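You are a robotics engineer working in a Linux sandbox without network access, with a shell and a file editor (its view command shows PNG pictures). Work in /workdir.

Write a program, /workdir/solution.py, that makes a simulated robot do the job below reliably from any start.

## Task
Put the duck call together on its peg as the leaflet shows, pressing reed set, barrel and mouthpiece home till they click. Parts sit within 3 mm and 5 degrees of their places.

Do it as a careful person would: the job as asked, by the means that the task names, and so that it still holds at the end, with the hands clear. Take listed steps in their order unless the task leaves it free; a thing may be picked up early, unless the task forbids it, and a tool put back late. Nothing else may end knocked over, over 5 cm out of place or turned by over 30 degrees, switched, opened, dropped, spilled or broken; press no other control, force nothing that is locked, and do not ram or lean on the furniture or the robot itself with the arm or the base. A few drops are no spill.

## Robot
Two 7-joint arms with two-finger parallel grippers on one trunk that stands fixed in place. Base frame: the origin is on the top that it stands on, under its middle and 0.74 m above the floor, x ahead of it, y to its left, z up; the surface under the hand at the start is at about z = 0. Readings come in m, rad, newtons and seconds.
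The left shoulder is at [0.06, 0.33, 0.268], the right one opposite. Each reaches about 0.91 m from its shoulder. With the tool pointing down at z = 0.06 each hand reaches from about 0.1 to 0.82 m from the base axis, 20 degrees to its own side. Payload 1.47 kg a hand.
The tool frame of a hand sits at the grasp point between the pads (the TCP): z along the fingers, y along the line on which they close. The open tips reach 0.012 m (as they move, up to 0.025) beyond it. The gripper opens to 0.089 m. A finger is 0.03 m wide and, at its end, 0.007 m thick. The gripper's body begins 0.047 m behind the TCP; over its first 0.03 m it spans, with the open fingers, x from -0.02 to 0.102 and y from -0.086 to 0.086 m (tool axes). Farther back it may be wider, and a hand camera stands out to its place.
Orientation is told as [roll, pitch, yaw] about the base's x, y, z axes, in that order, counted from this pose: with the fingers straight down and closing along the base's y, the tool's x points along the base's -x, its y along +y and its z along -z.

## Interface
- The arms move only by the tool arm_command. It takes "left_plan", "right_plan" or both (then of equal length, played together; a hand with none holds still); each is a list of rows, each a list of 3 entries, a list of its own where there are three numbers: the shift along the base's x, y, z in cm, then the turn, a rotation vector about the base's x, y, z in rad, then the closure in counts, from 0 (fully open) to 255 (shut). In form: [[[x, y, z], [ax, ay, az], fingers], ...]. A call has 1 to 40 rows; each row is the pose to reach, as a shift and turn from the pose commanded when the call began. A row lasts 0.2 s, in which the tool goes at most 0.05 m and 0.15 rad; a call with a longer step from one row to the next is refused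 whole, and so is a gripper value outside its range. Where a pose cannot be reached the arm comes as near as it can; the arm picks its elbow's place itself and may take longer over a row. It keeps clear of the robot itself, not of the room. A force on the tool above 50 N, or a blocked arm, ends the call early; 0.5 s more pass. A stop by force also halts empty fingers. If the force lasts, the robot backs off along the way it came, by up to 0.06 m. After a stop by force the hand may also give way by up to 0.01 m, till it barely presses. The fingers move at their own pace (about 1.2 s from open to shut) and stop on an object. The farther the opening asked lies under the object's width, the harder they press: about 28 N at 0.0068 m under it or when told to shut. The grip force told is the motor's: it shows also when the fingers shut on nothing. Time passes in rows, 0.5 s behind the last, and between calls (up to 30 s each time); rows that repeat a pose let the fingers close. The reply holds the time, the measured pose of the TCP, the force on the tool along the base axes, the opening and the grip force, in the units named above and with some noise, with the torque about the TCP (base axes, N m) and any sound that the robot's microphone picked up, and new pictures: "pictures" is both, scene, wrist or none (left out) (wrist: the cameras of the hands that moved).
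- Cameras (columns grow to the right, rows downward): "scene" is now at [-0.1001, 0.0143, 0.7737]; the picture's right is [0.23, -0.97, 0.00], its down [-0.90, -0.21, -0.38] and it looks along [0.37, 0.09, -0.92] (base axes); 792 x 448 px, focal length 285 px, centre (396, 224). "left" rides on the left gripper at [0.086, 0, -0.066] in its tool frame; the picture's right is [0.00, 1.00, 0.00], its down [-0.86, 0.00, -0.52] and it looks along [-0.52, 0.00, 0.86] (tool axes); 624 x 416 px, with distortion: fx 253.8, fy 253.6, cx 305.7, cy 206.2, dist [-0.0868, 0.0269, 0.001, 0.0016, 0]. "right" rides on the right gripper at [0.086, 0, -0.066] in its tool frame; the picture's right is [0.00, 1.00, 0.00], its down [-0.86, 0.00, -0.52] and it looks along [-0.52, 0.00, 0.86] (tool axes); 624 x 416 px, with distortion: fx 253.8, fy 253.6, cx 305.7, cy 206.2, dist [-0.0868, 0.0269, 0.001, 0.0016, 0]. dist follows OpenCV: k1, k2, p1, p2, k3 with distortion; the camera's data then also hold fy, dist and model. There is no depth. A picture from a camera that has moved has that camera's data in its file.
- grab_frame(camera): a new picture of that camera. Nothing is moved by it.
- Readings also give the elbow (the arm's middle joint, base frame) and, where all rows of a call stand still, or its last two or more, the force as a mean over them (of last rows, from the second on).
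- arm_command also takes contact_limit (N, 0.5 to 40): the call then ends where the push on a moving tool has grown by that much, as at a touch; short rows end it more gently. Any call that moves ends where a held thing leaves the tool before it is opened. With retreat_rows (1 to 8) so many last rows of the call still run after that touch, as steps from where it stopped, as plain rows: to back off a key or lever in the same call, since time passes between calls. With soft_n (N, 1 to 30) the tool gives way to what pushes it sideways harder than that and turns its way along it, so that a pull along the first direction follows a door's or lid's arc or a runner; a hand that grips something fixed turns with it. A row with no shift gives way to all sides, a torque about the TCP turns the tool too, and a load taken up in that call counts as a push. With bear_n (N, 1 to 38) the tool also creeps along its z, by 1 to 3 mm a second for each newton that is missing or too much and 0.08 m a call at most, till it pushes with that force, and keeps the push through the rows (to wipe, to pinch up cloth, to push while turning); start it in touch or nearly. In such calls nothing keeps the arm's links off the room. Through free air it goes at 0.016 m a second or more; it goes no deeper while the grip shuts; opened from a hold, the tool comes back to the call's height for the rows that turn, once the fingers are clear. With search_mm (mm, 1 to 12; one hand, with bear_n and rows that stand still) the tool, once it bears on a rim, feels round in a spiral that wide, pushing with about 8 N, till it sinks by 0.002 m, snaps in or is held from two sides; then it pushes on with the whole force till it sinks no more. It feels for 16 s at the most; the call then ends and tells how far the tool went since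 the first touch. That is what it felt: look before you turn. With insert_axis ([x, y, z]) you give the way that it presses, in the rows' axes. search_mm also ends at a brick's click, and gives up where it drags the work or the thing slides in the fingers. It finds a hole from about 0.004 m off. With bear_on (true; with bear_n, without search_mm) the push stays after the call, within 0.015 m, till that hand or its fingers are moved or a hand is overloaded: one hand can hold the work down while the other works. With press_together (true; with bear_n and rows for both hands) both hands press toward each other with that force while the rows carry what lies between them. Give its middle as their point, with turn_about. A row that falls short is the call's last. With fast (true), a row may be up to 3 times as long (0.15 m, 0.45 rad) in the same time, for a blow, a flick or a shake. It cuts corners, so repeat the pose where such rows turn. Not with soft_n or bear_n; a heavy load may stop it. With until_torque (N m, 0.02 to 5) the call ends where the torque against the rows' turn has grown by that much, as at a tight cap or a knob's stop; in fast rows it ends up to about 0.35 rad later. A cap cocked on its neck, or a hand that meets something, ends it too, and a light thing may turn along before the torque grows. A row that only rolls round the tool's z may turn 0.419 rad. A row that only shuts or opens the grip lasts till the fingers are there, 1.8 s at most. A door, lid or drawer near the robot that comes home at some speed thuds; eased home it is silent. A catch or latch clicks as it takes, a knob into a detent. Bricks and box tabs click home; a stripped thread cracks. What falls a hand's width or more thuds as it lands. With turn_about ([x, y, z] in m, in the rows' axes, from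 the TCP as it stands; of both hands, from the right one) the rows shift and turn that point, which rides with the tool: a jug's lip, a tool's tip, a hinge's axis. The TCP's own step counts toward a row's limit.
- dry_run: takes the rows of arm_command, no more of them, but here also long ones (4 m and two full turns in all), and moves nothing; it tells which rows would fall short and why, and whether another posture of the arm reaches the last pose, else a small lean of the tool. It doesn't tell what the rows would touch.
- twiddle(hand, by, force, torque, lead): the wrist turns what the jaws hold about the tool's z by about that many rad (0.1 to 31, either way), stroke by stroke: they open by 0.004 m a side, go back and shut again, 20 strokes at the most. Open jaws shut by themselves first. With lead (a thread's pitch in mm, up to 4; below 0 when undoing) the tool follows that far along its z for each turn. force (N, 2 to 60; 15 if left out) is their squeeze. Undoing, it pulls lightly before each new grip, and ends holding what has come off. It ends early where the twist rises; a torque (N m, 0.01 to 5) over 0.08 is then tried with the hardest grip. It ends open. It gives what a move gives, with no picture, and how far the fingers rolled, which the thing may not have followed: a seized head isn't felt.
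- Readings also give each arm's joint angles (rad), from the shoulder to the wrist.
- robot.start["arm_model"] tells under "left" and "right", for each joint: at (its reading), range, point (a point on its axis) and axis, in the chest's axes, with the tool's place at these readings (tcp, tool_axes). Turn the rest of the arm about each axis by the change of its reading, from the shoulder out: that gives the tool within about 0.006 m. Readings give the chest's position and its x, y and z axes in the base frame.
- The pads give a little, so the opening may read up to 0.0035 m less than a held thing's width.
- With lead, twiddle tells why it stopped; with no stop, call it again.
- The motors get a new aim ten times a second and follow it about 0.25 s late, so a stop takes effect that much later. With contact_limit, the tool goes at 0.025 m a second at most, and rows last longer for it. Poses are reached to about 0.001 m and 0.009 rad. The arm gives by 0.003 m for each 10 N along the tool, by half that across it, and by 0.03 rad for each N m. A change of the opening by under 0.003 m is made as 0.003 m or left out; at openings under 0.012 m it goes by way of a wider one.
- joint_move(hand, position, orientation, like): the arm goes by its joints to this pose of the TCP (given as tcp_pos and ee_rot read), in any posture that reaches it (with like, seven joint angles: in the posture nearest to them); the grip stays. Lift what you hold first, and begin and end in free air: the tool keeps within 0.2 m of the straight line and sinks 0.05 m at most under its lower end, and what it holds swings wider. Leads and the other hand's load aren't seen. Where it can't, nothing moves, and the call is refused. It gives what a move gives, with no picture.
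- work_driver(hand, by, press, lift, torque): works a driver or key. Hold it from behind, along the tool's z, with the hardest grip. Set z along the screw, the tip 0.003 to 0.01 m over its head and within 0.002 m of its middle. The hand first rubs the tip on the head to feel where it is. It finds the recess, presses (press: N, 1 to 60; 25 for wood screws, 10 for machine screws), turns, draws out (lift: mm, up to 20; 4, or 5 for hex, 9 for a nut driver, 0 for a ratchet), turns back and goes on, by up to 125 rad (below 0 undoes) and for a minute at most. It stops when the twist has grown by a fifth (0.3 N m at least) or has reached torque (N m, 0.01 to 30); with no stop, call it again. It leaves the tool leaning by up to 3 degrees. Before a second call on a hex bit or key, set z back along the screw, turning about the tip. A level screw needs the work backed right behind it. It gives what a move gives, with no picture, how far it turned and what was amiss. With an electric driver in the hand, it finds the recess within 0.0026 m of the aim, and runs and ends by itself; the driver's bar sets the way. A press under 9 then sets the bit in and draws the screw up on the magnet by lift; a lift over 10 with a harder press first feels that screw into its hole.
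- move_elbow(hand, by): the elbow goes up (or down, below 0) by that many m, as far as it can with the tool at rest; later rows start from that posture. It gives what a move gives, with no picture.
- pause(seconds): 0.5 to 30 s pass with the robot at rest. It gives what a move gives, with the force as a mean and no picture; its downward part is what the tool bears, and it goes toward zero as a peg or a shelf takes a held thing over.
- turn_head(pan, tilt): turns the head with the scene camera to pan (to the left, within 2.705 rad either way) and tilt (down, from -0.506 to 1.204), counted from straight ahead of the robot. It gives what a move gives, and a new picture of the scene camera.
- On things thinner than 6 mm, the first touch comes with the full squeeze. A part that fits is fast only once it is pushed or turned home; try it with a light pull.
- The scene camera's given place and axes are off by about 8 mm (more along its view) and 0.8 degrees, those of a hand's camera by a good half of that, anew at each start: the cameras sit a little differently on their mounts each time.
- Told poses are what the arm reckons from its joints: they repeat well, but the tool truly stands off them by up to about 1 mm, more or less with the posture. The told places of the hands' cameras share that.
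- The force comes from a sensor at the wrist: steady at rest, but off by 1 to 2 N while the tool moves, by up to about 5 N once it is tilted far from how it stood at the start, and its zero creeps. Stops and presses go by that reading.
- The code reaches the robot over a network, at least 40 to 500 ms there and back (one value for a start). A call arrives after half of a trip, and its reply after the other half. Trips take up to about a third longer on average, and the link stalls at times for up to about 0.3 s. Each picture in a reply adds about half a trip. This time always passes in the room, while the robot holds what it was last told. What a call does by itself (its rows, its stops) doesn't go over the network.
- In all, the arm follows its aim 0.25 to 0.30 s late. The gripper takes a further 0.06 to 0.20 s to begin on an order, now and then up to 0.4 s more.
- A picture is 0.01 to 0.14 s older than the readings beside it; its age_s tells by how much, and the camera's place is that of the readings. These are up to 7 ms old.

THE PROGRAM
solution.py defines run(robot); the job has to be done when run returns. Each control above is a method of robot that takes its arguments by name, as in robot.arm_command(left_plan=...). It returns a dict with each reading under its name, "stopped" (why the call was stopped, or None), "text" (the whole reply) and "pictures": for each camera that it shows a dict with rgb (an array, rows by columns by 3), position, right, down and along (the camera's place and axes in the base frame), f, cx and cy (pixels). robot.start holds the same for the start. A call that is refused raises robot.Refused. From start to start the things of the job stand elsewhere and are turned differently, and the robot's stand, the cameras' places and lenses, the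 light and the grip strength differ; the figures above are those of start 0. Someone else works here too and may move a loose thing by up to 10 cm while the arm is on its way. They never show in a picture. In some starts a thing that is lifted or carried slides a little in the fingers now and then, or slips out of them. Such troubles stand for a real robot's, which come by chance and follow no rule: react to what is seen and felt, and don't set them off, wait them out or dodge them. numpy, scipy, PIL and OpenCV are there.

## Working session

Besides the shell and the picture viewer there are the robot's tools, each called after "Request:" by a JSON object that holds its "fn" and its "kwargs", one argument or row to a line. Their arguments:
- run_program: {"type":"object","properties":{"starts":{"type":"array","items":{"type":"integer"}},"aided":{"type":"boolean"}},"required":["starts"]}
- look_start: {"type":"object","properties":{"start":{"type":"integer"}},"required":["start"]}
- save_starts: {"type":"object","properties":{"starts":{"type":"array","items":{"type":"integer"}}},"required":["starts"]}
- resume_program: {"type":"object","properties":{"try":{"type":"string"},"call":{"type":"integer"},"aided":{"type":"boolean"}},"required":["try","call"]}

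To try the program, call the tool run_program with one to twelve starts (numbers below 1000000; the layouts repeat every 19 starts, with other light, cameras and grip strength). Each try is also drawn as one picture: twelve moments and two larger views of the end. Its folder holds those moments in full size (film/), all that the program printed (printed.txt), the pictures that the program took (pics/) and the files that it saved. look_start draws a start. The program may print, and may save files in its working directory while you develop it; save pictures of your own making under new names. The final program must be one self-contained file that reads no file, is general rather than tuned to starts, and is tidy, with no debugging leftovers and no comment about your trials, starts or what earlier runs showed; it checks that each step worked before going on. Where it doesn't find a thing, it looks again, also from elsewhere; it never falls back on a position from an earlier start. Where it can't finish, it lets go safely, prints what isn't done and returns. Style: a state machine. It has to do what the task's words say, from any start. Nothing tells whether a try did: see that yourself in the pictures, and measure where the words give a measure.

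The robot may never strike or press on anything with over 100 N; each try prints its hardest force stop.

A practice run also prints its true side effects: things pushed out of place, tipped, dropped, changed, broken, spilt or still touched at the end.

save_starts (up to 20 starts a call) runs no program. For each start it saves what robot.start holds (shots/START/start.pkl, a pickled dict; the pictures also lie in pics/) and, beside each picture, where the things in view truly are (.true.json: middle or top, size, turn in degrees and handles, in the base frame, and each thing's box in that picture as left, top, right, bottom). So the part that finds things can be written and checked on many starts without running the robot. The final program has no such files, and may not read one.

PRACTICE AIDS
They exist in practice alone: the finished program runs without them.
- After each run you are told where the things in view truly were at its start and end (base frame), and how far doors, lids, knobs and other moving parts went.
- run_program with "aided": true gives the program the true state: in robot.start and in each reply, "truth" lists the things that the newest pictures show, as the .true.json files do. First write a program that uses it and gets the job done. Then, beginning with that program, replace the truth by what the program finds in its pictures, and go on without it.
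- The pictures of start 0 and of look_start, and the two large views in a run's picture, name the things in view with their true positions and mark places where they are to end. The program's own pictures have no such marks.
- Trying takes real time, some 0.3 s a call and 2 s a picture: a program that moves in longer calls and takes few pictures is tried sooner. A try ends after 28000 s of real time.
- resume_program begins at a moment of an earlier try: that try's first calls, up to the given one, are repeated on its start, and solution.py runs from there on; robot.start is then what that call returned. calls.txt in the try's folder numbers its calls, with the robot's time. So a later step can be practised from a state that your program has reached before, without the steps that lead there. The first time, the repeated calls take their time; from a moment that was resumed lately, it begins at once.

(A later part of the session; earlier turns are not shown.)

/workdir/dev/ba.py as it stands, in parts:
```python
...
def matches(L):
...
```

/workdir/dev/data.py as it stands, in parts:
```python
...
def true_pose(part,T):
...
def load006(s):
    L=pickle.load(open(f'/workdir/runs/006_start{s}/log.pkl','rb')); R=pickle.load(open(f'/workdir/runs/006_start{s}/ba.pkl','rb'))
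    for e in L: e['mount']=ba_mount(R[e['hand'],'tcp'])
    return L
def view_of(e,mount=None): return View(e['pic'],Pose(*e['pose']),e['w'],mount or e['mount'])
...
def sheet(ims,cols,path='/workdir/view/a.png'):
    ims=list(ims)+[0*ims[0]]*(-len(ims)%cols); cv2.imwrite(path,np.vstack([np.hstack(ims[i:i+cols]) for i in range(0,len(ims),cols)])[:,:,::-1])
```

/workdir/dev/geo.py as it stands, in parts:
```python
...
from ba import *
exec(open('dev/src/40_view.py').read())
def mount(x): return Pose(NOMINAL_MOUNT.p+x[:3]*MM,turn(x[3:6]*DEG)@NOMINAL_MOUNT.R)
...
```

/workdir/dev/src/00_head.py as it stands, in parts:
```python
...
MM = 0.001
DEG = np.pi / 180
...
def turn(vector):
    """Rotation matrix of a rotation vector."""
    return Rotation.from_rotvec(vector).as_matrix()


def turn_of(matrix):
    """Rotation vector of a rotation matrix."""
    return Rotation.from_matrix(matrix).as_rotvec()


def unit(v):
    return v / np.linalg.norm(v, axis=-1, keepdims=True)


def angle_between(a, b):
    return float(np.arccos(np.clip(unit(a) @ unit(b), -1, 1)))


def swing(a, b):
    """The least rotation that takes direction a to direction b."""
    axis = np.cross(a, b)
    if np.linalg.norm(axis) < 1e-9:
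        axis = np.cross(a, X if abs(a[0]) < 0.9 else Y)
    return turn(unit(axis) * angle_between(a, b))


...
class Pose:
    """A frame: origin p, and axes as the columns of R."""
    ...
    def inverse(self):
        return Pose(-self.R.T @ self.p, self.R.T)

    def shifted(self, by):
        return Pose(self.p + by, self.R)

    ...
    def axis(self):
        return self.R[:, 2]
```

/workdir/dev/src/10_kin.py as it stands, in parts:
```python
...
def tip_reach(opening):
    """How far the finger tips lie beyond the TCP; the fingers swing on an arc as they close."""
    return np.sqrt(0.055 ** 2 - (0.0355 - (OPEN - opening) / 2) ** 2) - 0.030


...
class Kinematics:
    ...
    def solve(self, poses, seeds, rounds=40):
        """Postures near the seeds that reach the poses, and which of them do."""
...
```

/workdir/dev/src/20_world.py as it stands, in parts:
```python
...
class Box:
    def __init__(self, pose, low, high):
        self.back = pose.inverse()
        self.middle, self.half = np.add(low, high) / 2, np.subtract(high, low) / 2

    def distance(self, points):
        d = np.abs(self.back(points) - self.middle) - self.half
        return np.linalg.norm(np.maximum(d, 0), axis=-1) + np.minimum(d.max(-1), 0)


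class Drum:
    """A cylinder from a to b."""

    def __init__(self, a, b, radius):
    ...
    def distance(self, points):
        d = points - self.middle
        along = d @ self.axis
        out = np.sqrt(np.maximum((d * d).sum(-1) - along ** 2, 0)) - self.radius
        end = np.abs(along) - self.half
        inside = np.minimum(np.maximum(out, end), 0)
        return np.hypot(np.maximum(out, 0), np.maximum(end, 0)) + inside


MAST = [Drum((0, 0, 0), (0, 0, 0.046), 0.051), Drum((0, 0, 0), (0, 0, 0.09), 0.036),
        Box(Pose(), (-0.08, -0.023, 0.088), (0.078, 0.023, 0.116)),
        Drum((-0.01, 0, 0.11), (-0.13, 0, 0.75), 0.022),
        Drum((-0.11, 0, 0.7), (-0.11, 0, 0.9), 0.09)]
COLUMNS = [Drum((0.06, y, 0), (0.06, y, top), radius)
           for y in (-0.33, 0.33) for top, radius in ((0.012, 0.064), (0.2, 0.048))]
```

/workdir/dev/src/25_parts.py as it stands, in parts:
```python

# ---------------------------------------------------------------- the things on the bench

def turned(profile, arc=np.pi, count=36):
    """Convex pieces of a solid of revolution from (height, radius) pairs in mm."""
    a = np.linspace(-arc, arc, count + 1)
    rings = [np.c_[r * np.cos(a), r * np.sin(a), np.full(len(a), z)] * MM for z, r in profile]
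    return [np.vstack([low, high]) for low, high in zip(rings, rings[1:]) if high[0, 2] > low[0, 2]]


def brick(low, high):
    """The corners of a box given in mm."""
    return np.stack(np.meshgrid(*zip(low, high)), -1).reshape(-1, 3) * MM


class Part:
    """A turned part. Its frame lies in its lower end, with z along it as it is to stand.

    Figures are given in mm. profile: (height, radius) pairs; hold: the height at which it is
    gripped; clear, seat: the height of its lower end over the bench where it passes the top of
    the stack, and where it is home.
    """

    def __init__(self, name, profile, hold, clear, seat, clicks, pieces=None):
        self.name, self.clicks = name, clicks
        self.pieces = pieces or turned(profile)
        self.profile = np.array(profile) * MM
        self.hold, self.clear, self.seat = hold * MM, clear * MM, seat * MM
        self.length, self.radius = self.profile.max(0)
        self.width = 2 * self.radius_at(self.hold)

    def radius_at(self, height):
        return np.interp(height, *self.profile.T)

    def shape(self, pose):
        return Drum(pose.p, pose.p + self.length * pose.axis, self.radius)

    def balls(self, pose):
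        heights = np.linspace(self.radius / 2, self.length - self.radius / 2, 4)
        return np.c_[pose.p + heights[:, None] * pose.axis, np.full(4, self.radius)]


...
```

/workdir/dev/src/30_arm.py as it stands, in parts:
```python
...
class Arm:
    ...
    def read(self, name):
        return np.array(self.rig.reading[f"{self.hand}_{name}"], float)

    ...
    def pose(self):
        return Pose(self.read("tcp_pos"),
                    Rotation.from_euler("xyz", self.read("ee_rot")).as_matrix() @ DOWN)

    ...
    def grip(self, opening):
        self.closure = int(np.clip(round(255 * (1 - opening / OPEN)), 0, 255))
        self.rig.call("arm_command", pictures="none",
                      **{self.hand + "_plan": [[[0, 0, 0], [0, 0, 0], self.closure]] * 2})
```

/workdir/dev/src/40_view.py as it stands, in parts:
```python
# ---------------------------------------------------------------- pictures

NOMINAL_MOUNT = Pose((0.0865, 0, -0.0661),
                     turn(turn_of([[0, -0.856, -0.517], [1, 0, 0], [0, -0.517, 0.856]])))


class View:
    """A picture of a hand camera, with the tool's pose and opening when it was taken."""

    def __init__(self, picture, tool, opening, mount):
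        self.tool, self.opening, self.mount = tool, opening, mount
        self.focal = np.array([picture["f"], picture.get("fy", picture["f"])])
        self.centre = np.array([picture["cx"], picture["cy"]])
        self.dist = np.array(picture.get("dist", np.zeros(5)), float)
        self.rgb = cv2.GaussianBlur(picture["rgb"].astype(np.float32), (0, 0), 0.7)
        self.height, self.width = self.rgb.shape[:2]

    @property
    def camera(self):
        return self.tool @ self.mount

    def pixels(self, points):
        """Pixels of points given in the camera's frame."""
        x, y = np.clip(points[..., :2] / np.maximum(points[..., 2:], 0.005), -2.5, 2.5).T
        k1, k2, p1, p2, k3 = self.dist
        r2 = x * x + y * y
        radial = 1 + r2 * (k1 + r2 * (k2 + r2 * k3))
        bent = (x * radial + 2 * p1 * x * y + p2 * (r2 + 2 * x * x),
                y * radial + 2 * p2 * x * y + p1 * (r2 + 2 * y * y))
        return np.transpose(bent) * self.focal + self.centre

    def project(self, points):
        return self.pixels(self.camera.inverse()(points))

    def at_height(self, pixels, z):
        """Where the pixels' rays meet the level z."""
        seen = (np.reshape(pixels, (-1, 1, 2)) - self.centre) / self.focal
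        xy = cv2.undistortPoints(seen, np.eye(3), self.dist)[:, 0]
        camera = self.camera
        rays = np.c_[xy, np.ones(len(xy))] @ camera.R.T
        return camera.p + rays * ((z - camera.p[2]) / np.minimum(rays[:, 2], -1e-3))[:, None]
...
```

View /workdir/view/a.png

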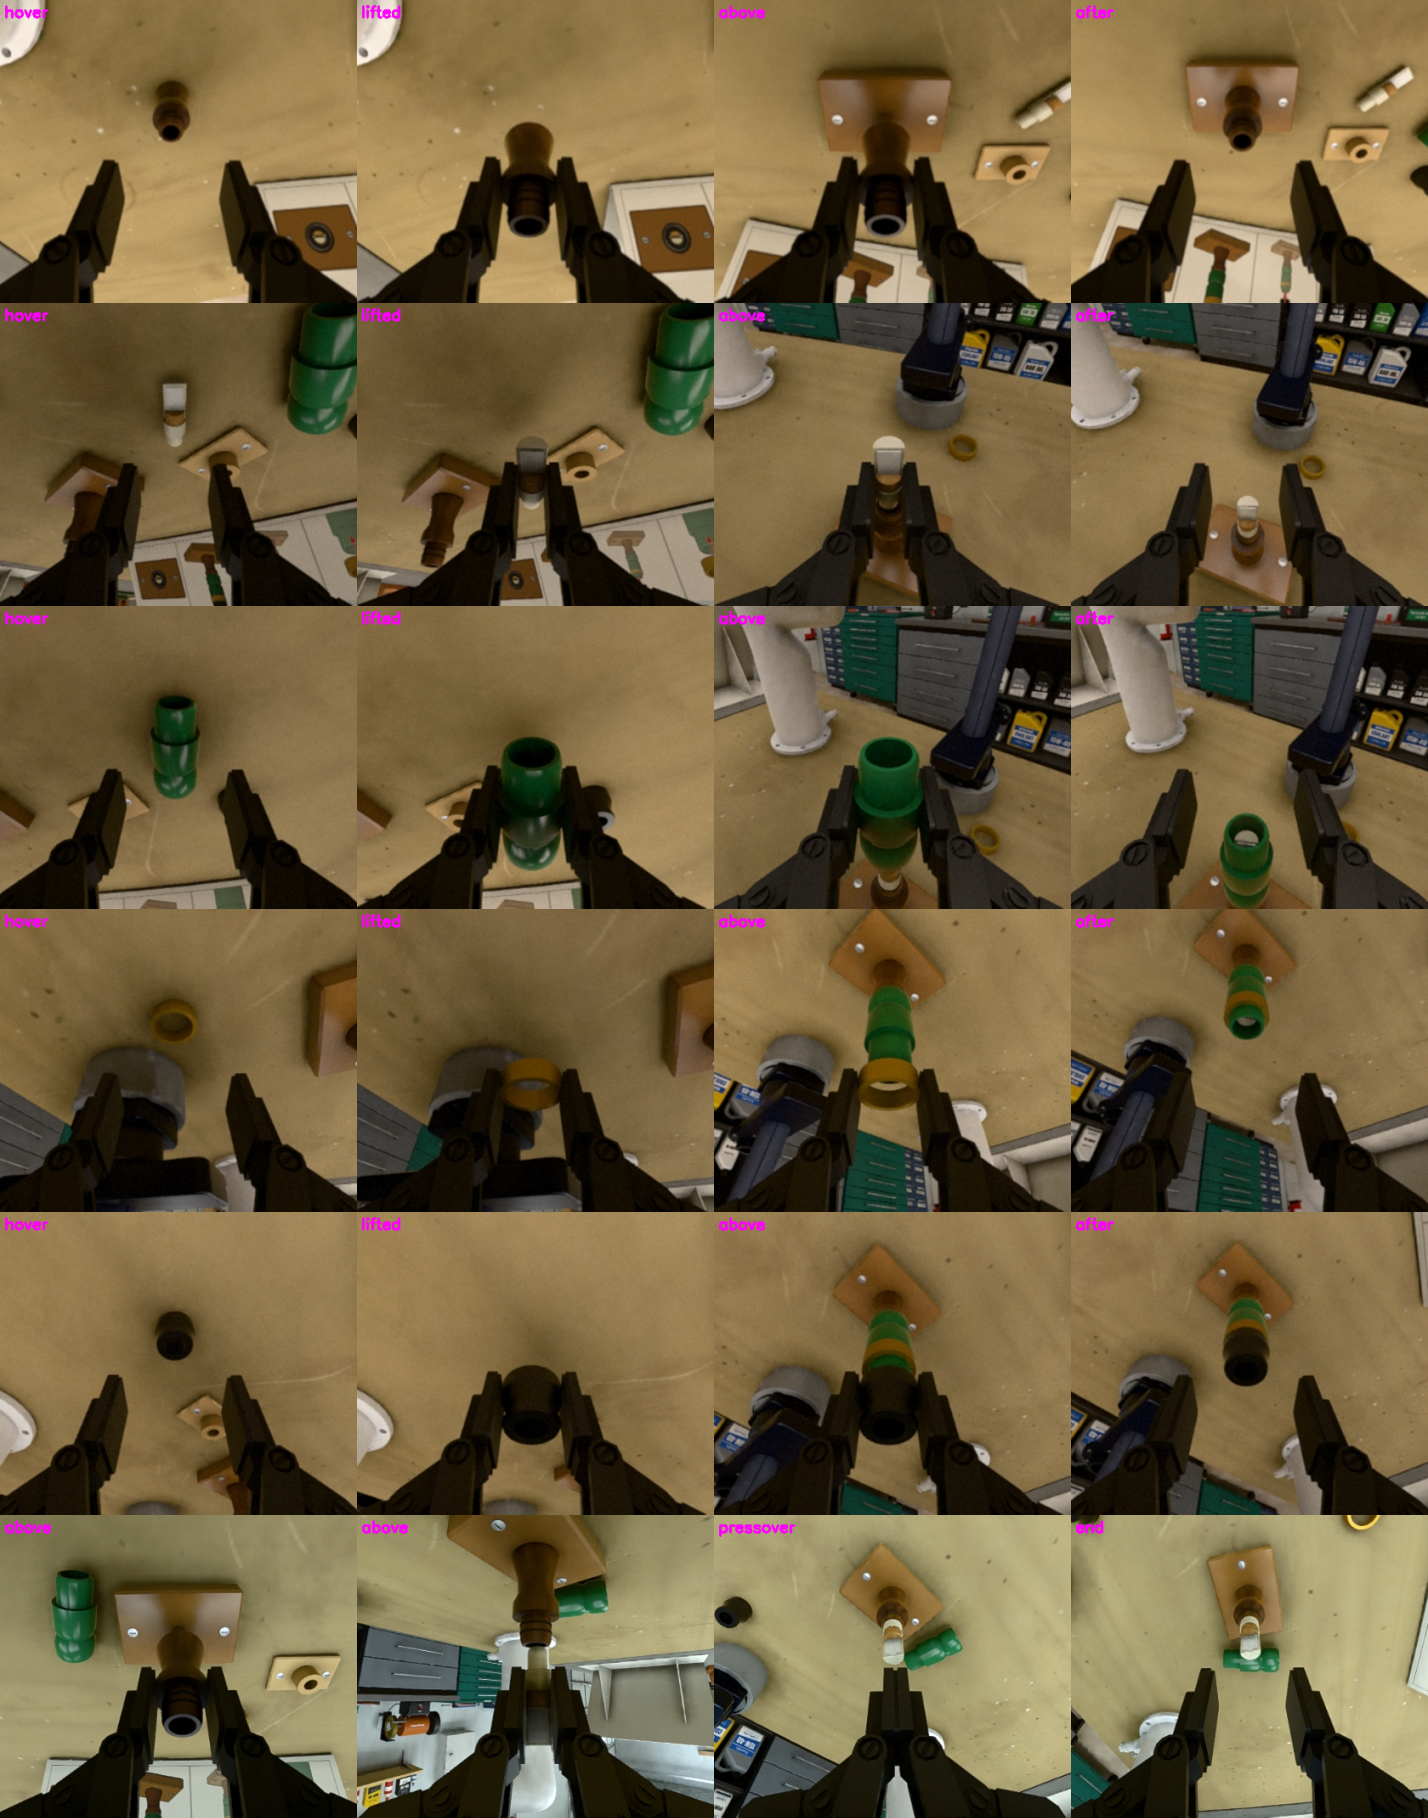

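```bash
cd /workdir/dev; python - <<'E'
import re
p='src/25_parts.py'
open(p,'w').write('''

# ---------------------------------------------------------------- the things on the bench

def turned(profile, arc=np.pi, count=36):
    """Convex pieces of a solid of revolution from (height, radius) pairs in mm."""
    a = np.linspace(-arc, arc, count + 1)
    rings = [np.c_[r * np.cos(a), r * np.sin(a), np.full(len(a), z)] * MM for z, r in profile]
    return [np.vstack([low, high]) for low, high in zip(rings, rings[1:]) if high[0, 2] > low[0, 2]]


def tube(inner, outer, length):
    """Convex pieces of a tube given in mm."""
    a = np.linspace(-0.21, 0.21, 3)
    piece = np.vstack([np.c_[r * np.cos(a), r * np.sin(a), np.full(3, z)] * MM
                       for r in (inner, outer) for z in (0, length)])
    return [piece @ turn(Z * k * np.pi / 8).T for k in range(16)]


def brick(low, high):
    """The corners of a box given in mm."""
    return np.stack(np.meshgrid(*zip(low, high)), -1).reshape(-1, 3) * MM


class Thing:
    """Something that is looked for: its colour, convex pieces, and the ways it can rest."""

    def __init__(self, name, colour, pieces, rests):
        self.name, self.colour, self.pieces, self.rests = name, colour, pieces, rests
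        corners = np.vstack(pieces)
        self.middle = (corners.min(0) + corners.max(0)) / 2
        self.size = np.ptp(corners, axis=0)


class Part(Thing):
    """A turned part. Its frame lies in its lower end, with z along it as it is to stand.

    Figures are given in mm. profile: (height, radius) pairs; grip: the heights between which it
    is gripped; clear, seat: the height of its lower end over the bench where it passes the top
    of the stack, and where it is home; slope: the angle (degrees) at which it lies on its side.
    """

    def __init__(self, name, colour, profile, grip, clear, seat, clicks, slope=0, pieces=None,
                 rolls=(0,)):
        self.clicks, self.profile = clicks, np.array(profile) * MM
        self.grip, self.clear, self.seat = np.array(grip) * MM, clear * MM, seat * MM
        self.length, self.radius = self.profile.max(0)
        self.width = 2 * np.interp(self.grip.mean(), *self.profile.T)
        rests = [turn(Z * yaw) @ turn(-Y * (90 + slope) * DEG) @ turn(Z * roll * DEG)
                 for yaw in np.arange(16) * np.pi / 8 for roll in rolls]
        if self.length < 6 * self.radius:
            rests += [np.eye(3), turn(X * np.pi)]
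        super().__init__(name, colour, pieces or turned(profile), rests)

    def shape(self, pose):
        return Drum(pose.p, pose.p + self.length * pose.axis, self.radius)

    def balls(self, pose):
        heights = np.linspace(self.radius / 2, self.length - self.radius / 2, 4)
        return np.c_[pose.p + heights[:, None] * pose.axis, np.full(4, self.radius)]


BLOCK_TOP, PEG_TOP = 0.018, 0.046
FLAT = [turn(Z * yaw) for yaw in np.arange(-6, 6) * np.pi / 12]
BLOCK = Thing("peg block", "brown", [brick((-34, -49, 0), (34, 49, 18))], FLAT)
SOCKET = Thing("socket", "tan", [brick((-22, -34, 0), (22, 34, 5))] + turned([(5, 12.7), (20, 12.7)]),
               FLAT)
INSERT = Part("insert", "dark", [(0, 15.8), (3, 15.8), (12, 13.0), (20, 11.5), (29, 11.5), (35, 14.5),
                                 (45, 14.5), (45, 9.5), (60, 9.5), (63, 8.5)],
              (35, 45), 46, 19, False, slope=2)
REED_BODY = [(0, 4.8), (3, 6.0), (13.5, 6.0), (13.5, 7.8), (27, 7.8)]
REED = Part("reed set", "white", REED_BODY + [(56, 7.8)], (17, 27), 82, 68.3, True,
            pieces=turned(REED_BODY) + turned([(27, 7.4), (37, 7.4)])
            + [piece * (-1, 1, 1) for piece in turned([(37, 7.6), (56, 7.6)], 1.7, 18)],
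            rolls=(0, 90, 180, 270))
BARREL = Part("barrel", "green", [(0, 14.5), (3, 16.2), (14, 16.2), (21, 14.0), (28, 16.2), (50, 16.2),
                                  (50, 12.5), (69, 12.5), (72, 11.3)], (28, 50), 124.3, 64, True)
BAND = Part("band", "brass", [(0, 17.3), (12, 17.3)], (0, 12), 136, 114, False,
            pieces=tube(13, 17.3, 12))
MOUTHPIECE = Part("mouthpiece", "dark", [(0, 16.2), (8, 16.2), (19, 12.6), (24, 13.6), (26, 13.4),
                                         (28, 11.5)], (0, 8), 136, 126, True, slope=8)
PARTS = (INSERT, REED, BARREL, BAND, MOUTHPIECE)
''')
p='src/40_view.py'
open(p,'w').write('''

# ---------------------------------------------------------------- pictures

NOMINAL_MOUNT = Pose((0.0865, 0, -0.0661),
                     turn(turn_of([[0, -0.856, -0.517], [1, 0, 0], [0, -0.517, 0.856]])))


def ramp(x, zero, one):
    return np.clip((x - zero) / (one - zero), 0, 1)


def disc(radius):
    return cv2.getStructuringElement(cv2.MORPH_ELLIPSE, (2 * int(radius) + 1,) * 2)


def finger_pieces(opening):
    """What the hand camera sees of its own fingers, as convex pieces in the tool frame."""
    pieces = [brick((-15, 0, -46), (16.5, 7.2, -1)), brick((-9, 0, -46), (9, 14.5, -23)),
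              np.vstack([brick((-13, 1, -56), (17, 28, -42)), brick((-13, 15, -85), (17, 62, -70))])]
    return [(piece + (0, opening / 2, tip_reach(opening))) * (1, s, 1)
            for piece in pieces for s in (-1, 1)]


class View:
    """A picture of a hand camera, with the tool's pose and opening when it was taken."""

    def __init__(self, picture, tool, opening, mount):
        self.tool, self.opening, self.mount = tool, opening, mount
        self.focal = np.array([picture["f"], picture.get("fy", picture["f"])])
        self.centre = np.array([picture["cx"], picture["cy"]])
        self.dist = np.array(picture.get("dist", np.zeros(5)), float)
        self.rgb = cv2.GaussianBlur(picture["rgb"].astype(np.float32), (0, 0), 0.7)
        self.height, self.width = self.rgb.shape[:2]
        self.hidden = self.tone = self.colours = None

    @property
    def camera(self):
        return self.tool @ self.mount

    def pixels(self, points):
        """Pixels of points given in the camera's frame."""
        x, y = np.clip(points[..., :2] / np.maximum(points[..., 2:], 0.005), -2.5, 2.5).T
        k1, k2, p1, p2, k3 = self.dist
        r2 = np.minimum(x * x + y * y, 3.2)
        radial = 1 + r2 * (k1 + r2 * (k2 + r2 * k3))
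        bent = (x * radial + 2 * p1 * x * y + p2 * (r2 + 2 * x * x),
                y * radial + 2 * p2 * x * y + p1 * (r2 + 2 * y * y))
        return np.transpose(bent) * self.focal + self.centre

    def project(self, points):
        return self.pixels(self.camera.inverse()(points))

    def scale(self, point):
        """Pixels to the metre at a point."""
        return self.focal[0] / max(self.camera.inverse()(point)[2], 0.02)

    def at_height(self, pixels, z):
        """Where the pixels' rays meet the level z."""
        seen = (np.reshape(pixels, (-1, 1, 2)) - self.centre) / self.focal
        xy = cv2.undistortPoints(seen, np.eye(3), self.dist)[:, 0]
        camera = self.camera
        rays = np.c_[xy, np.ones(len(xy))] @ camera.R.T
        return camera.p + rays * ((z - camera.p[2]) / np.minimum(rays[:, 2], -1e-3))[:, None]

    def lookup(self, image, pixels, outside=0):
        """The image's values at the nearest pixels."""
        u, v = np.round(pixels).astype(int).T
        inside = (u >= 0) & (u < self.width) & (v >= 0) & (v < self.height)
        return np.where(inside, image[v * inside, u * inside], outside)

    def paint(self, pieces, pose=Pose()):
        """The silhouette of a body."""
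        mask = np.zeros((self.height, self.width), np.uint8)
        to_camera = self.camera.inverse() @ pose
        for piece in pieces:
            corners = to_camera(piece)
            if corners[:, 2].max() > 0.01:
                corners = hull_of(corners)[0]
                if len(corners) < 12:
                    corners = np.linspace(corners, np.roll(corners, -1, 0), 8, axis=1).reshape(-1, 3)
                cv2.fillPoly(mask, [np.int32(np.round(16 * self.pixels(corners)))], 1, shift=4)
        return mask

    def study(self, in_the_way):
        """Marks what the robot hides, and rates each pixel for each colour against the bench's."""
        hidden = self.paint(finger_pieces(self.opening), self.tool) | self.paint(in_the_way)
        hidden[-28:] = 1
        self.hidden = cv2.dilate(hidden, disc(2)) > 0
        grid = np.mgrid[:self.width:4, :self.height:4].reshape(2, -1).T
        x, y, _ = self.at_height(grid, 0).T
        bench = ~self.lookup(self.hidden, grid).astype(bool)
        near = bench & (x > -0.05) & (x < 0.38) & (np.abs(y) < 0.4)
        u, v = grid[near if near.sum() > 400 else bench].T
        self.tone = self.rgb / np.maximum(np.median(self.rgb[v, u], 0), 1)
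        r, g, b = cv2.split(self.tone)
        red, blue = r - g - 0.06 * (1 - g), b - g + 0.3 * (1 - g)
        shade = cv2.morphologyEx(np.minimum(g[::4, ::4], 1.05), cv2.MORPH_CLOSE,
                                 disc(0.008 * self.focal[0] / max(self.camera.p[2], 0.12)))
        light = g / np.maximum(cv2.resize(cv2.blur(shade, (5, 5)), g.shape[::-1]), 0.3)
        green = ramp((g - r) / (g + r + 0.1), 0.08, 0.2)
        dark = np.maximum(ramp(light, 0.6, 0.4), ramp(blue, 0.15, 0.3) * ramp(light, 1.0, 0.8))
        self.colours = {
            "green": np.maximum(green, 0.45 * ramp(g, 0.2, 0.1)),
            "dark": dark * (1 - green),
            "white": np.maximum(ramp(blue, 0.1, 0.25) * ramp(light, 0.6, 0.85) * (1 - green),
                                0.5 * ramp(red, 0.06, 0.14)),
            "brass": ramp(blue / (g + 0.2), -0.06, -0.2) * ramp(light, 0.25, 0.4) * (1 - green),
            "brown": np.maximum(ramp(red, 0.03, 0.08), ramp(red, -0.04, 0) * ramp(blue, 0.08, 0.16))
            * ramp(light, 0.25, 0.4),
            "tan": ramp(red, 0.01, 0.045) * ramp(red, 0.2, 0.13) * ramp(light, 0.7, 0.9),
            "bench": ramp(np.abs(red), 0.07, 0.04) * ramp(np.abs(blue), 0.2, 0.12) * ramp(g, 0.3, 0.4)}


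def sample(image, pixels):
    """Interpolated values of an image at an n x m x 2 array of pixels."""
    return cv2.remap(image, pixels.astype(np.float32), None, cv2.INTER_LINEAR,
                     borderMode=cv2.BORDER_REPLICATE)


def find_steps(image, pixels, normals, reach):
    """Along each normal, the offset of the strongest step and its size.

    In a one-channel image only falling steps count; in a colour image any change does.
    """
    side = 3 if reach < 4 else 5
    offsets = np.arange(-2 * reach - side, 2 * reach + side + 1) / 2
    lines = sample(image, pixels[:, None] + offsets[:, None] * normals[:, None])
    kernel = np.r_[np.ones(side), 0, -np.ones(side)] / side
    step = ndimage.correlate1d(lines, kernel, axis=1)[:, side:-side]
    step = np.linalg.norm(step, axis=2) if step.ndim == 3 else step
    offsets = offsets[side:-side]
    best = np.clip((step * (1 - 0.3 * (offsets / reach) ** 2)).argmax(1), 1, len(offsets) - 2)
    before, peak, after = (step[np.arange(len(best)), best + k] for k in (-1, 0, 1))
    bend = np.minimum(before - 2 * peak + after, -1e-6)
    return offsets[best] + np.clip(0.5 * (before - after) / bend, -1, 1) / 2, peak


def adjust(pixels_of, x, normals, offsets, weights, spread, scale):
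    """Robust least squares: parameters that move an outline by the offsets along its normals.

    The parameters are held near zero within their spreads. A common swelling of the outline, as
    blur and sharpening make it, is solved for as well. Returns them and the offsets left over.
    """
    here = pixels_of(x)
    J = np.transpose([((pixels_of(x + 0.01 * d) - here) * normals).sum(1) / 0.01
                      for d in np.diag(spread)] + [np.full(len(here), 0.3)])
    left = offsets
    for soft in (4, 2, 1, 1):
        w = weights / (1 + (left / (soft * scale)) ** 2) / (2 * scale) ** 2
        step = np.linalg.solve((J.T * w) @ J + np.eye(len(x) + 1),
                               (J.T * w) @ offsets - np.r_[x / spread, 0])
        left = offsets - J @ step
    return x + step[:-1] * spread, left


def hull_of(corners):
    """A convex piece in the camera's frame: its outline's corners, in 3D and on the plane z = 1."""
    flat = corners[:, :2] / np.maximum(corners[:, 2:], 0.005)
    order = cv2.convexHull(np.float32(1000 * flat), returnPoints=False)[:, 0]
    order = order[np.abs(flat[order] - flat[np.roll(order, 1)]).sum(1) > 1e-5]
    return corners[order], flat[order]


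def depth_inside(flat_points, hulls):
    """How deep each point lies inside each of the flat hulls (below zero: outside)."""
    sides = np.vstack([np.roll(flat, -1, 0) - flat for flat in hulls])
    inward = np.c_[-sides[:, 1], sides[:, 0]] / np.hypot(*sides.T)[:, None]
    depth = flat_points @ inward.T - (inward * np.vstack(hulls)).sum(1)
    return np.minimum.reduceat(depth, np.cumsum([0] + [len(flat) for flat in hulls[:-1]]), axis=1)


def outline(view, pieces, pose, spacing=2.0):
    """Points (in the body's frame) on the outer edge of a body, and their normals in the picture."""
    to_camera = view.camera.inverse() @ pose
    hulls = [hull_of(to_camera(piece)) for piece in pieces]
    points, sides = [], []
    for corners, flat in hulls:
        way = np.r_[0, np.cumsum(np.hypot(*(np.roll(flat, -1, 0) - flat).T))] * view.focal[0]
        at = np.interp(np.arange(spacing / 2, way[-1], spacing), way, np.arange(len(way)))
        k = at.astype(int) % len(corners)
        side = corners[(k + 1) % len(corners)] - corners[k]
        points.append(corners[k] + (at % 1)[:, None] * side)
        sides.append(side)
    points, sides = np.vstack(points), np.vstack(sides)
    flat = points[:, :2] / np.maximum(points[:, 2:], 0.005)
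    outer = depth_inside(flat, [flat for _, flat in hulls]).max(1) < 0.05 / view.focal[0]
    points, sides = points[outer], sides[outer]
    along = view.pixels(points + 1e-4 * unit(sides)) - view.pixels(points)
    along /= np.maximum(np.linalg.norm(along, axis=1, keepdims=True), 1e-9)
    return to_camera.inverse()(points), np.c_[along[:, 1], -along[:, 0]]
''')
p='src/20_world.py'; s=open(p).read()
s=s.replace('''        self.back = pose.inverse()
''','''        self.pose, self.back = pose, pose.inverse()
''').replace('''np.minimum(d.max(-1), 0)

''','''np.minimum(d.max(-1), 0)

    def corners(self):
        return self.pose(self.middle + self.half * (np.indices((2, 2, 2)).reshape(3, 8).T * 2 - 1))

''',1).replace('''np.maximum(end, 0)) + inside
''','''np.maximum(end, 0)) + inside

    def corners(self):
        a = np.arange(16) * np.pi / 8
        ring = self.radius * np.c_[np.cos(a), np.sin(a), 0 * a] @ swing(Z, self.axis).T
        return np.vstack([self.middle + s * self.half * self.axis + ring for s in (-1, 1)])
''')
open(p,'w').write(s)
E
cat > t12.py <<'E'
from data import *
ROBOT=[s.corners() for s in MAST[:3]+[Drum((-0.01,0,0.11),(-0.04,0,0.27),0.022)]+COLUMNS]
ims=[]
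for s,tag,k in ((5,'survey',0),(9,'survey',1),(4,'call insert',0),(5,'brass band',0),(11,'reed set',0),(7,'survey',0)):
    e=[e for e in load006(s) if e['tag']==tag][k]; v=view_of(e); v.study(ROBOT); C=v.colours
    im=e['pic']['rgb'].copy(); im[v.hidden]=im[v.hidden]//2+(100,0,100)
    f=lambda *n:(255*np.stack([C[a] for a in n],-1)).astype(np.uint8)
    ims+=[im,f('dark','green','white'),f('brown','tan','brass'),f('bench','bench','bench')]
sheet([cv2.resize(i,None,fx=.75,fy=.75,interpolation=cv2.INTER_AREA) for i in ims],4)
E
python t12.py
```

```text
(no output)
```

View /workdir/view/a.png

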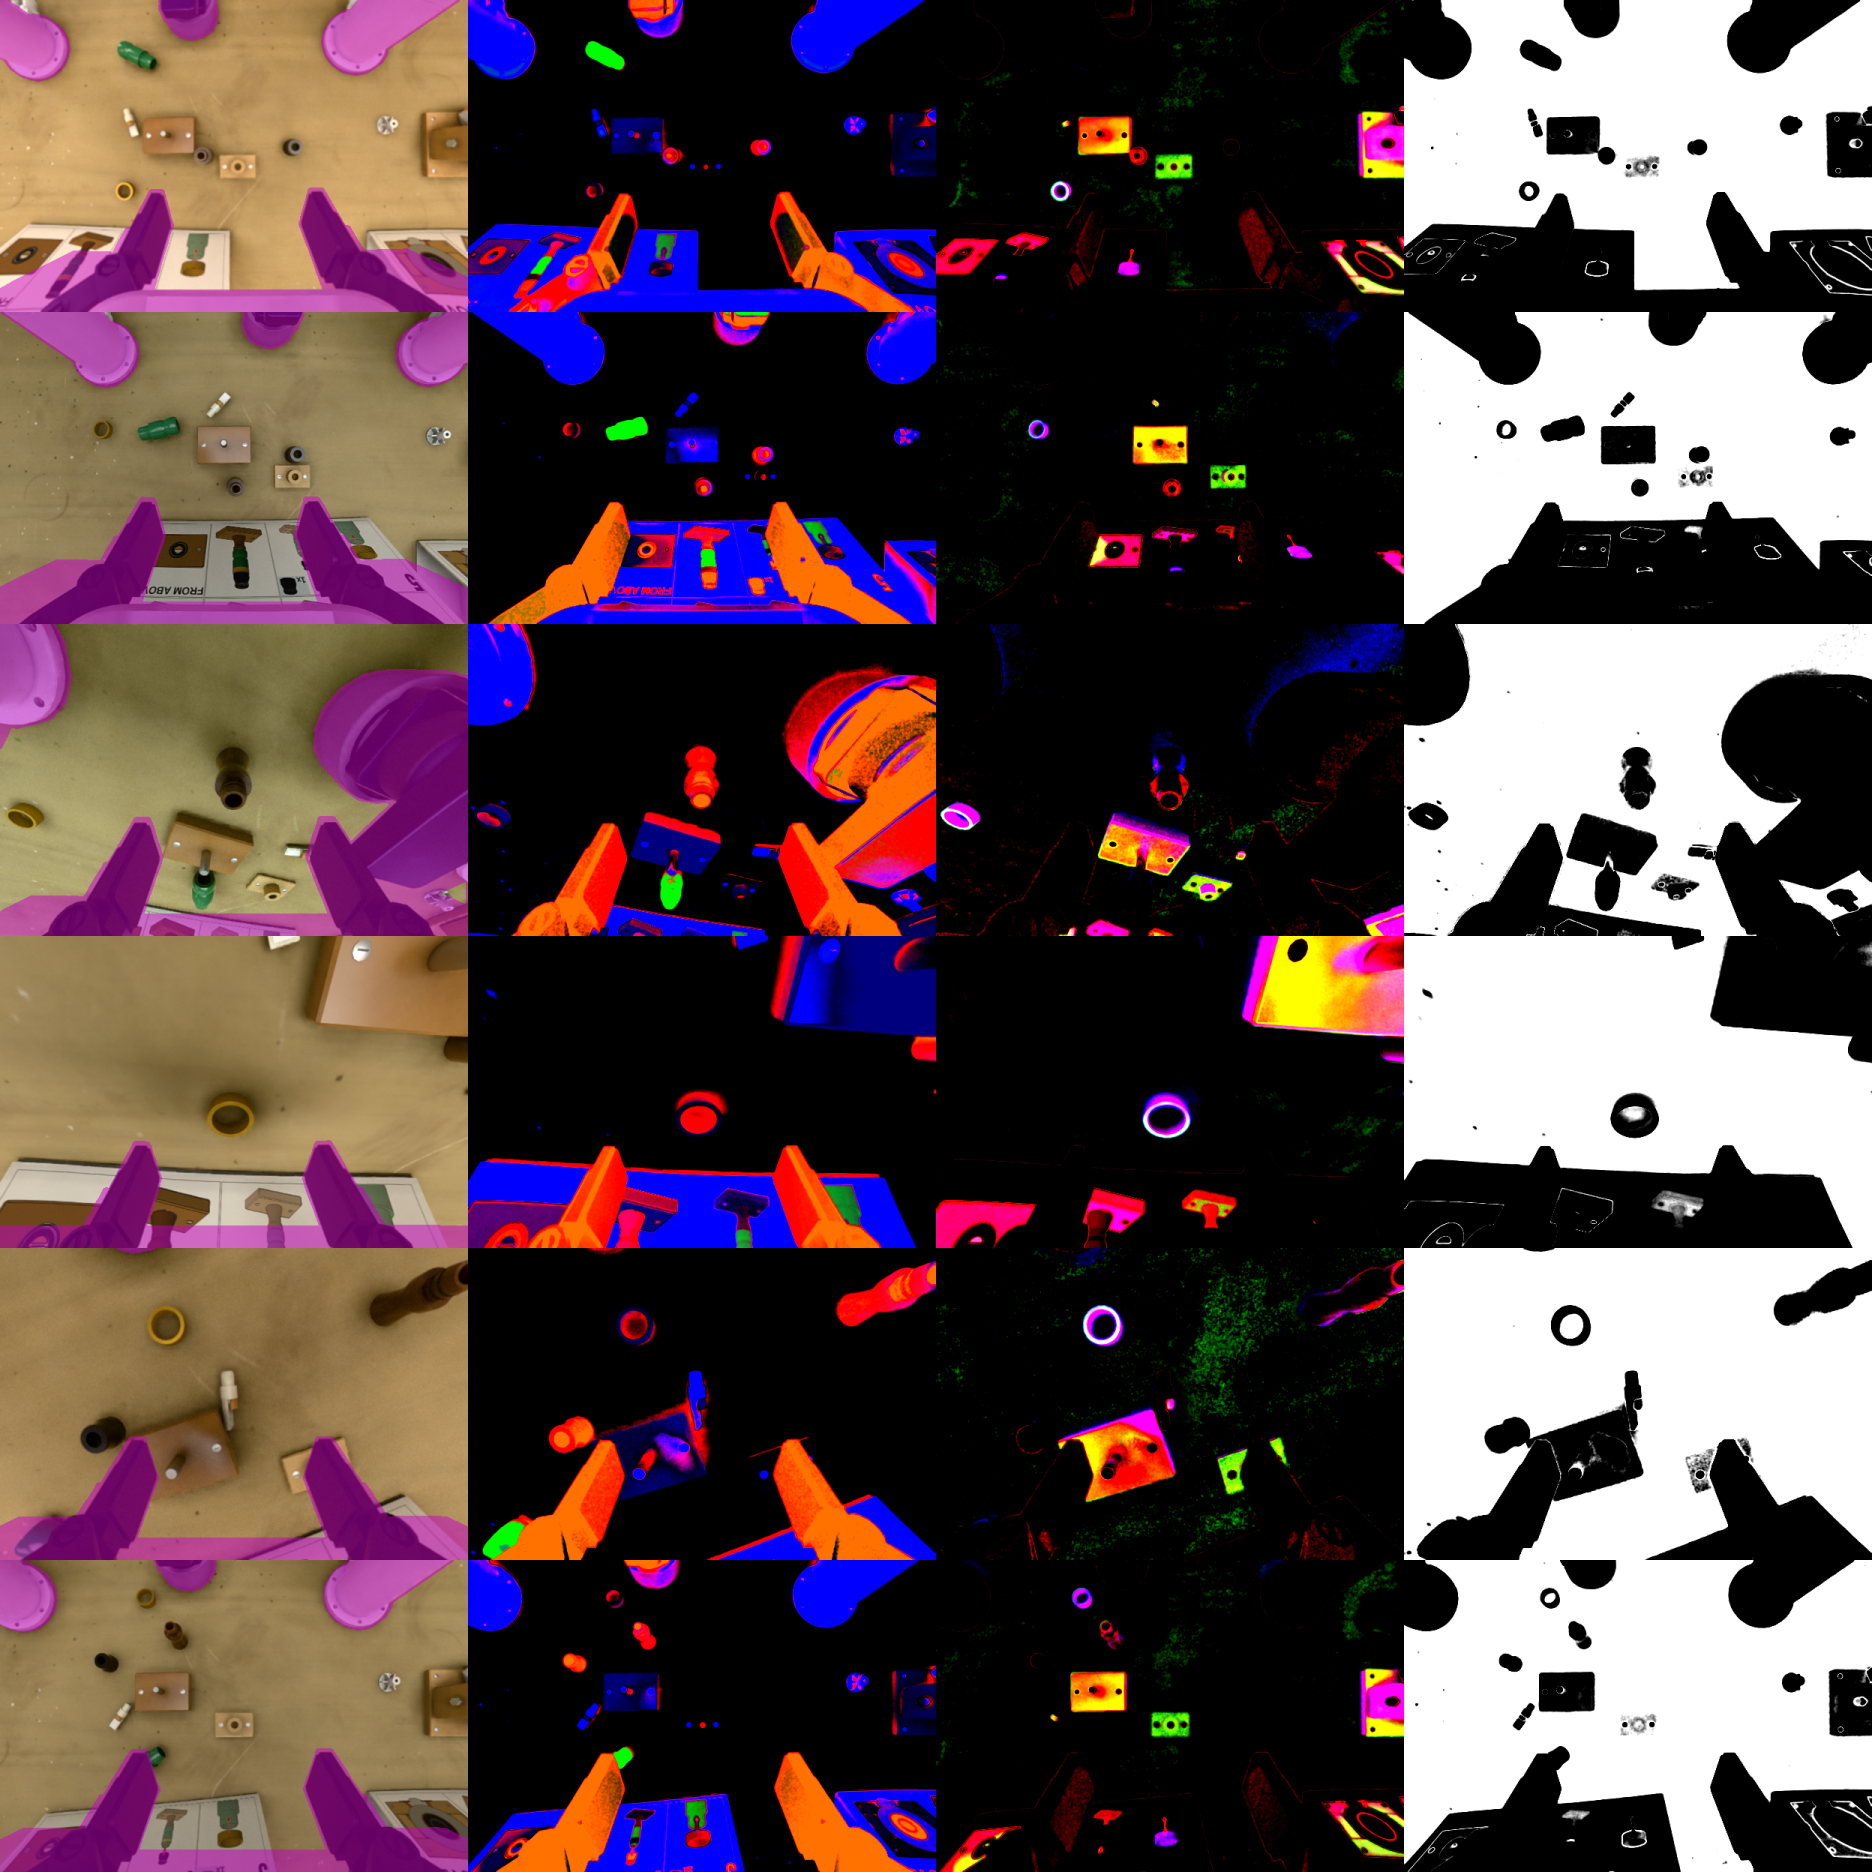

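```bash
cd /workdir/dev; cat > src/45_sight.py <<'E'


# ---------------------------------------------------------------- finding things

def nudged(pose, frame, x):
    """The pose after a shift x[:3] and a turn x[3:] along and about the frame's axes."""
    return pose.turned(frame.R @ x[3:], frame.p).shifted(frame.R @ x[:3])


def edges(view, pieces, pose, reach, covered=None):
    """Where a body's outline is seen: points on the body, normals, offsets and weights."""
    points, normals = outline(view, pieces, pose)
    pixels = view.project(pose(points))
    hidden = view.hidden if covered is None else view.hidden | covered
    seen = np.all([~view.lookup(hidden, pixels + k * reach * normals, True) for k in (-1, 1)], 0)
    if not seen.any():
        return points[seen], normals[seen], np.zeros(0), np.zeros(0)
    offsets, steps = find_steps(np.sqrt(view.tone + 0.05), pixels[seen], normals[seen], reach)
    return points[seen], normals[seen], offsets, ramp(steps, 0.02, 0.12)


def fit(pieces, pose, views, frame, spread, reaches=(4, 2, 2), covered=None):
    """Fits a body's outline to the pictures, within spreads along and about the frame's axes.

    Returns the pose, and the share of the outline that lies on edges in the pictures.
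    """
    x, support = np.zeros(6), 0.0
    for reach in reaches:
        found = [edges(view, pieces, nudged(pose, frame, x), reach, covered and covered(view))
                 for view in views]
        normals, offsets, weights = (np.concatenate([f[k] for f in found]) for k in (1, 2, 3))
        if len(offsets) < 10:
            return pose, 0.0

        def pixels_of(x):
            moved = nudged(pose, frame, x)
            return np.vstack([view.project(moved(f[0])) for view, f in zip(views, found)])

        x, left = adjust(pixels_of, x, normals, offsets, weights, np.array(spread), 0.4)
        support = float(np.mean(weights * ramp(np.abs(left), 1.2, 0.4)))
    return nudged(pose, frame, x), support


def overlap(thing, pose, view, covered=None):
    """How well a thing's colour fills its silhouette and ends there, and the share in sight."""
    mask = view.paint(thing.pieces, pose)
    scale = view.scale(pose(thing.middle))
    rim = cv2.dilate(mask, disc(2 + 0.004 * scale)) > cv2.dilate(mask, disc(1))
    seen = ~view.hidden if covered is None else ~(view.hidden | covered)
    inside, rim = (mask > 0) & seen, rim & seen
    corners = view.project(pose(np.vstack(thing.pieces)[::5]))
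    share = inside.sum() / max(mask.sum(), 1) * view.lookup(np.ones_like(mask), corners).mean()
    if share < 0.2:
        return 0.0, 0.0
    colour = view.colours[thing.colour]
    score = colour[inside].sum() / (inside.sum() + colour[rim].sum())
    return float(score * ramp(view.colours["bench"][rim].mean(), 0.0, 0.15)), float(share)


def resting(thing, R, x, y, level):
    """The pose of a thing that rests on a level, with its middle over (x, y)."""
    low = (np.vstack(thing.pieces) @ R[2]).min()
    return Pose(np.r_[(x, y) - (R @ thing.middle)[:2], level - low], R)


def guesses(thing, view, level_at, covered=None):
    """Resting poses that match patches of the thing's colour in one picture, with their scores."""
    seen = ~view.hidden if covered is None else ~(view.hidden | covered)
    colour = view.colours[thing.colour] * seen
    signed = np.float32(2 * colour - seen)
    scale = view.focal[0] / max(view.camera.p[2], 0.1)
    smooth = cv2.GaussianBlur(np.float32(colour), (0, 0), 0.4 * scale * np.median(thing.size))
    around = cv2.GaussianBlur(np.float32(colour), (0, 0), 0.6 * scale * thing.size.max())
    patch = smooth - around
    peaks = np.argwhere((patch == cv2.dilate(patch, disc(4))) & (patch > 0.04))[:, ::-1]
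    found = []
    for pixel in sorted(peaks, key=lambda p: -patch[p[1], p[0]])[:8]:
        level = level_at(view, pixel)
        if level is None:
            continue
        best = []
        for R in thing.rests:
            height = resting(thing, R, 0, 0, level)(thing.middle)[2]
            middle = view.at_height(pixel, height)[0]
            mask = view.paint(thing.pieces, resting(thing, R, *middle[:2], level))
            u, v, w, h = cv2.boundingRect(mask)
            play = int(0.35 * thing.size.max() * view.scale(middle)) + 2
            if w * h:
                window = cv2.copyMakeBorder(signed, *[play] * 4, cv2.BORDER_CONSTANT)
                gain = cv2.matchTemplate(window[v:v + h + 2 * play, u:u + w + 2 * play],
                                         np.float32(mask[v:v + h, u:u + w]), cv2.TM_CCORR)
                _, top, _, at = cv2.minMaxLoc(gain)
                middle = view.at_height(pixel + at - play, height)[0]
                best.append((top, resting(thing, R, *middle[:2], level)))
        for _, pose in sorted(best, key=lambda b: -b[0])[:4 + len(best) // 16]:
            score, share = overlap(thing, pose, view, covered)
            found.append((score * ramp(share, 0.2, 0.6), pose))
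    return found


def fit_resting(thing, pose, views, covered=None, loose=1.0):
    """Fits a thing that rests on something level; returns its pose and how well it matches."""
    along = np.arctan2(pose.axis[1], pose.axis[0])
    frame = Pose(pose(thing.middle), turn(Z * along))
    lying = abs(pose.axis[2]) < 0.7
    spread = (0.01, 0.01, 0.0002 * loose, 0.5 if lying else 0.004 * loose, 0.004 * loose, 0.3)
    pose, support = fit(thing.pieces, pose, views, frame, spread, covered=covered)
    scores, shares = np.transpose([overlap(thing, pose, view, covered and covered(view))
                                   for view in views])
    return pose, scores @ shares / max(shares.sum(), 0.6) * (0.6 + 0.4 * support)


def find(thing, views, level_at, covered=None):
    """The resting pose that best matches the pictures, and how well it does (0 to 1)."""
    found = [g for view in views for g in guesses(thing, view, level_at, covered and covered(view))]
    tried, best = [], (None, 0.0)
    for score, pose in sorted(found, key=lambda g: -g[0]):
        if score > 0.25 and len(tried) < 10 and not any(
                np.linalg.norm(pose.p - t.p) < 0.008 and np.abs(pose.R - t.R).max() < 0.5 for t in tried):
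            tried.append(pose)
            best = max(best, fit_resting(thing, pose, views, covered), key=lambda b: b[1])
    return best
E
cat > t13.py <<'E'
from data import *
import time
ROBOT=[s.corners() for s in MAST[:3]+[Drum((-0.01,0,0.11),(-0.04,0,0.27),0.022)]+COLUMNS]
def level(view,px):
    p=view.at_height(px,0.01)[0]
    return 0.0 if -0.1<p[0]<0.45 and abs(p[1])<0.4 else None
def err(part,P,T):
    d=(P(part.middle)-T(part.middle))*1e3; a=angle_between(P.axis,T.axis)/DEG
    if part is BAND: a=min(a,180-a)
    return f'{d[0]:+.1f},{d[1]:+.1f} {a:3.0f}'
for s in eval(sys.argv[1]):
    L=load006(s); V=[view_of(e) for e in L if e['tag']=='survey']; [v.study(ROBOT) for v in V]; out=[]; t0=time.time()
    for th in (BLOCK,SOCKET):
        P,sc=find(th,V,level); out.append(f'{th.name[:3]} {sc:.2f} {P.p[0]*1e3:.1f},{P.p[1]*1e3:.1f} {np.arctan2(P.R[1,0],P.R[0,0])/DEG:.1f}')
    for part in PARTS:
        T=true_pose(part,L[0]['truth']); P,sc=find(part,V,level)
        out.append(f'{part.name[:3]} {sc:.2f} '+(err(part,P,T) if P else '-'))
    print(s,' | '.join(out),f'{time.time()-t0:.0f}s',flush=True)
E
export OMP_NUM_THREADS=1; python t13.py "range(1,7)" & python t13.py "range(7,13)"; wait
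```

```text
7 peg 0.81 250.2,-39.9 -0.4 | soc 0.66 310.9,89.8 0.2 | ins 0.76 +1.7,-0.1   0 | ree 0.68 +0.0,+0.0   0 | bar 0.89 +0.5,+0.2   1 | ban 0.68 +1.1,-0.7   0 | mou 0.78 +1.2,-0.3   0 2s
1 peg 0.78 250.2,-41.2 -0.6 | soc 0.72 310.5,90.3 -0.0 | ins 0.64 +0.5,+0.0   0 | ree 0.76 -0.4,+0.3   1 | bar 0.90 -0.7,+0.9   2 | ban 0.70 +1.5,-2.8   0 | mou 0.90 -0.5,+0.1   0 3s
8 peg 0.76 249.4,-41.1 -0.1 | soc 0.75 310.3,90.5 0.1 | ins 0.78 +0.4,+0.8   0 | ree 0.71 -0.5,-0.5   0 | bar 0.91 +0.2,-0.6   0 | ban 0.72 +0.7,+0.1   0 | mou 0.58 -87.3,-200.6   0 3s
2 peg 0.82 249.1,-41.3 0.5 | soc 0.74 310.3,91.0 -0.1 | ins 0.57 +0.2,+0.7   0 | ree 0.67 +0.6,-0.0   1 | bar 0.91 +1.1,-0.0   0 | ban 0.65 -0.2,-2.6   0 | mou 0.93 +0.6,+2.0   0 3s
9 peg 0.80 248.0,-89.7 -0.4 | soc 0.69 309.7,40.1 -0.3 | ins 0.64 -0.6,+1.2   0 | ree 0.51 +227.5,-79.0 133 | bar 0.94 -0.8,-0.2   1 | ban 0.65 -1.1,+2.5   0 | mou 0.65 -1.5,-2.7   0 3s
3 peg 0.82 197.6,60.9 -0.2 | soc 0.69 261.1,191.3 -0.3 | ins 0.84 -0.1,+0.2   0 | ree 0.72 +0.4,-0.7   0 | bar 0.39 -0.7,+0.6   0 | ban 0.70 +0.9,+1.4   0 | mou 0.94 -0.4,-0.0   0 3s
10 peg 0.86 250.5,9.7 -0.1 | soc 0.68 310.8,140.5 -0.1 | ins 0.59 -0.1,+0.4   0 | ree 0.47 +253.6,+207.5 149 | bar 0.90 +0.2,+0.3   0 | ban 0.80 -0.7,-0.4   0 | mou 0.90 +0.1,-0.1   0 2s
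4 peg 0.83 197.6,-90.7 0.0 | soc 0.77 260.6,39.7 0.2 | ins 0.79 +0.2,-0.2   0 | ree 0.73 +0.5,+0.4   1 | bar 0.91 +0.2,-1.2   0 | ban 0.60 +0.1,+0.7   0 | mou 0.89 +0.2,+0.4   0 3s
11 peg 0.81 250.0,-40.6 -0.2 | soc 0.66 310.7,90.0 0.1 | ins 0.73 +0.2,-0.6   0 | ree 0.56 -0.7,-1.8   8 | bar 0.84 +0.5,+0.3   0 | ban 0.67 +1.5,+0.6   0 | mou 0.79 +0.4,-0.1   0 3s
5 peg 0.79 250.4,-41.1 0.1 | soc 0.73 309.9,90.4 -0.4 | ins 0.57 -0.8,-3.4   0 | ree 0.71 +216.7,-48.5  66 | bar 0.91 -0.3,-0.1   0 | ban 0.74 +1.5,-0.8   0 | mou 0.82 -0.1,-0.2   0 2s
12 peg 0.80 249.9,-40.2 -0.0 | soc 0.74 310.9,91.3 -0.3 | ins 0.69 -1.4,+2.4   0 | ree 0.69 -1.0,+2.2   0 | bar 0.90 -0.1,+1.6   1 | ban 0.67 -1.1,+3.4   0 | mou 0.59 +35.9,-228.8   0 3s
6 peg 0.78 197.9,9.3 0.9 | soc 0.71 260.4,141.2 0.4 | ins 0.74 +0.0,-0.0   0 | ree 0.65 +1.1,+0.4   4 | bar 0.88 -0.1,+1.0   1 | ban 0.67 -0.9,+1.7   0 | mou 0.86 +0.4,-0.0   0 3s
```

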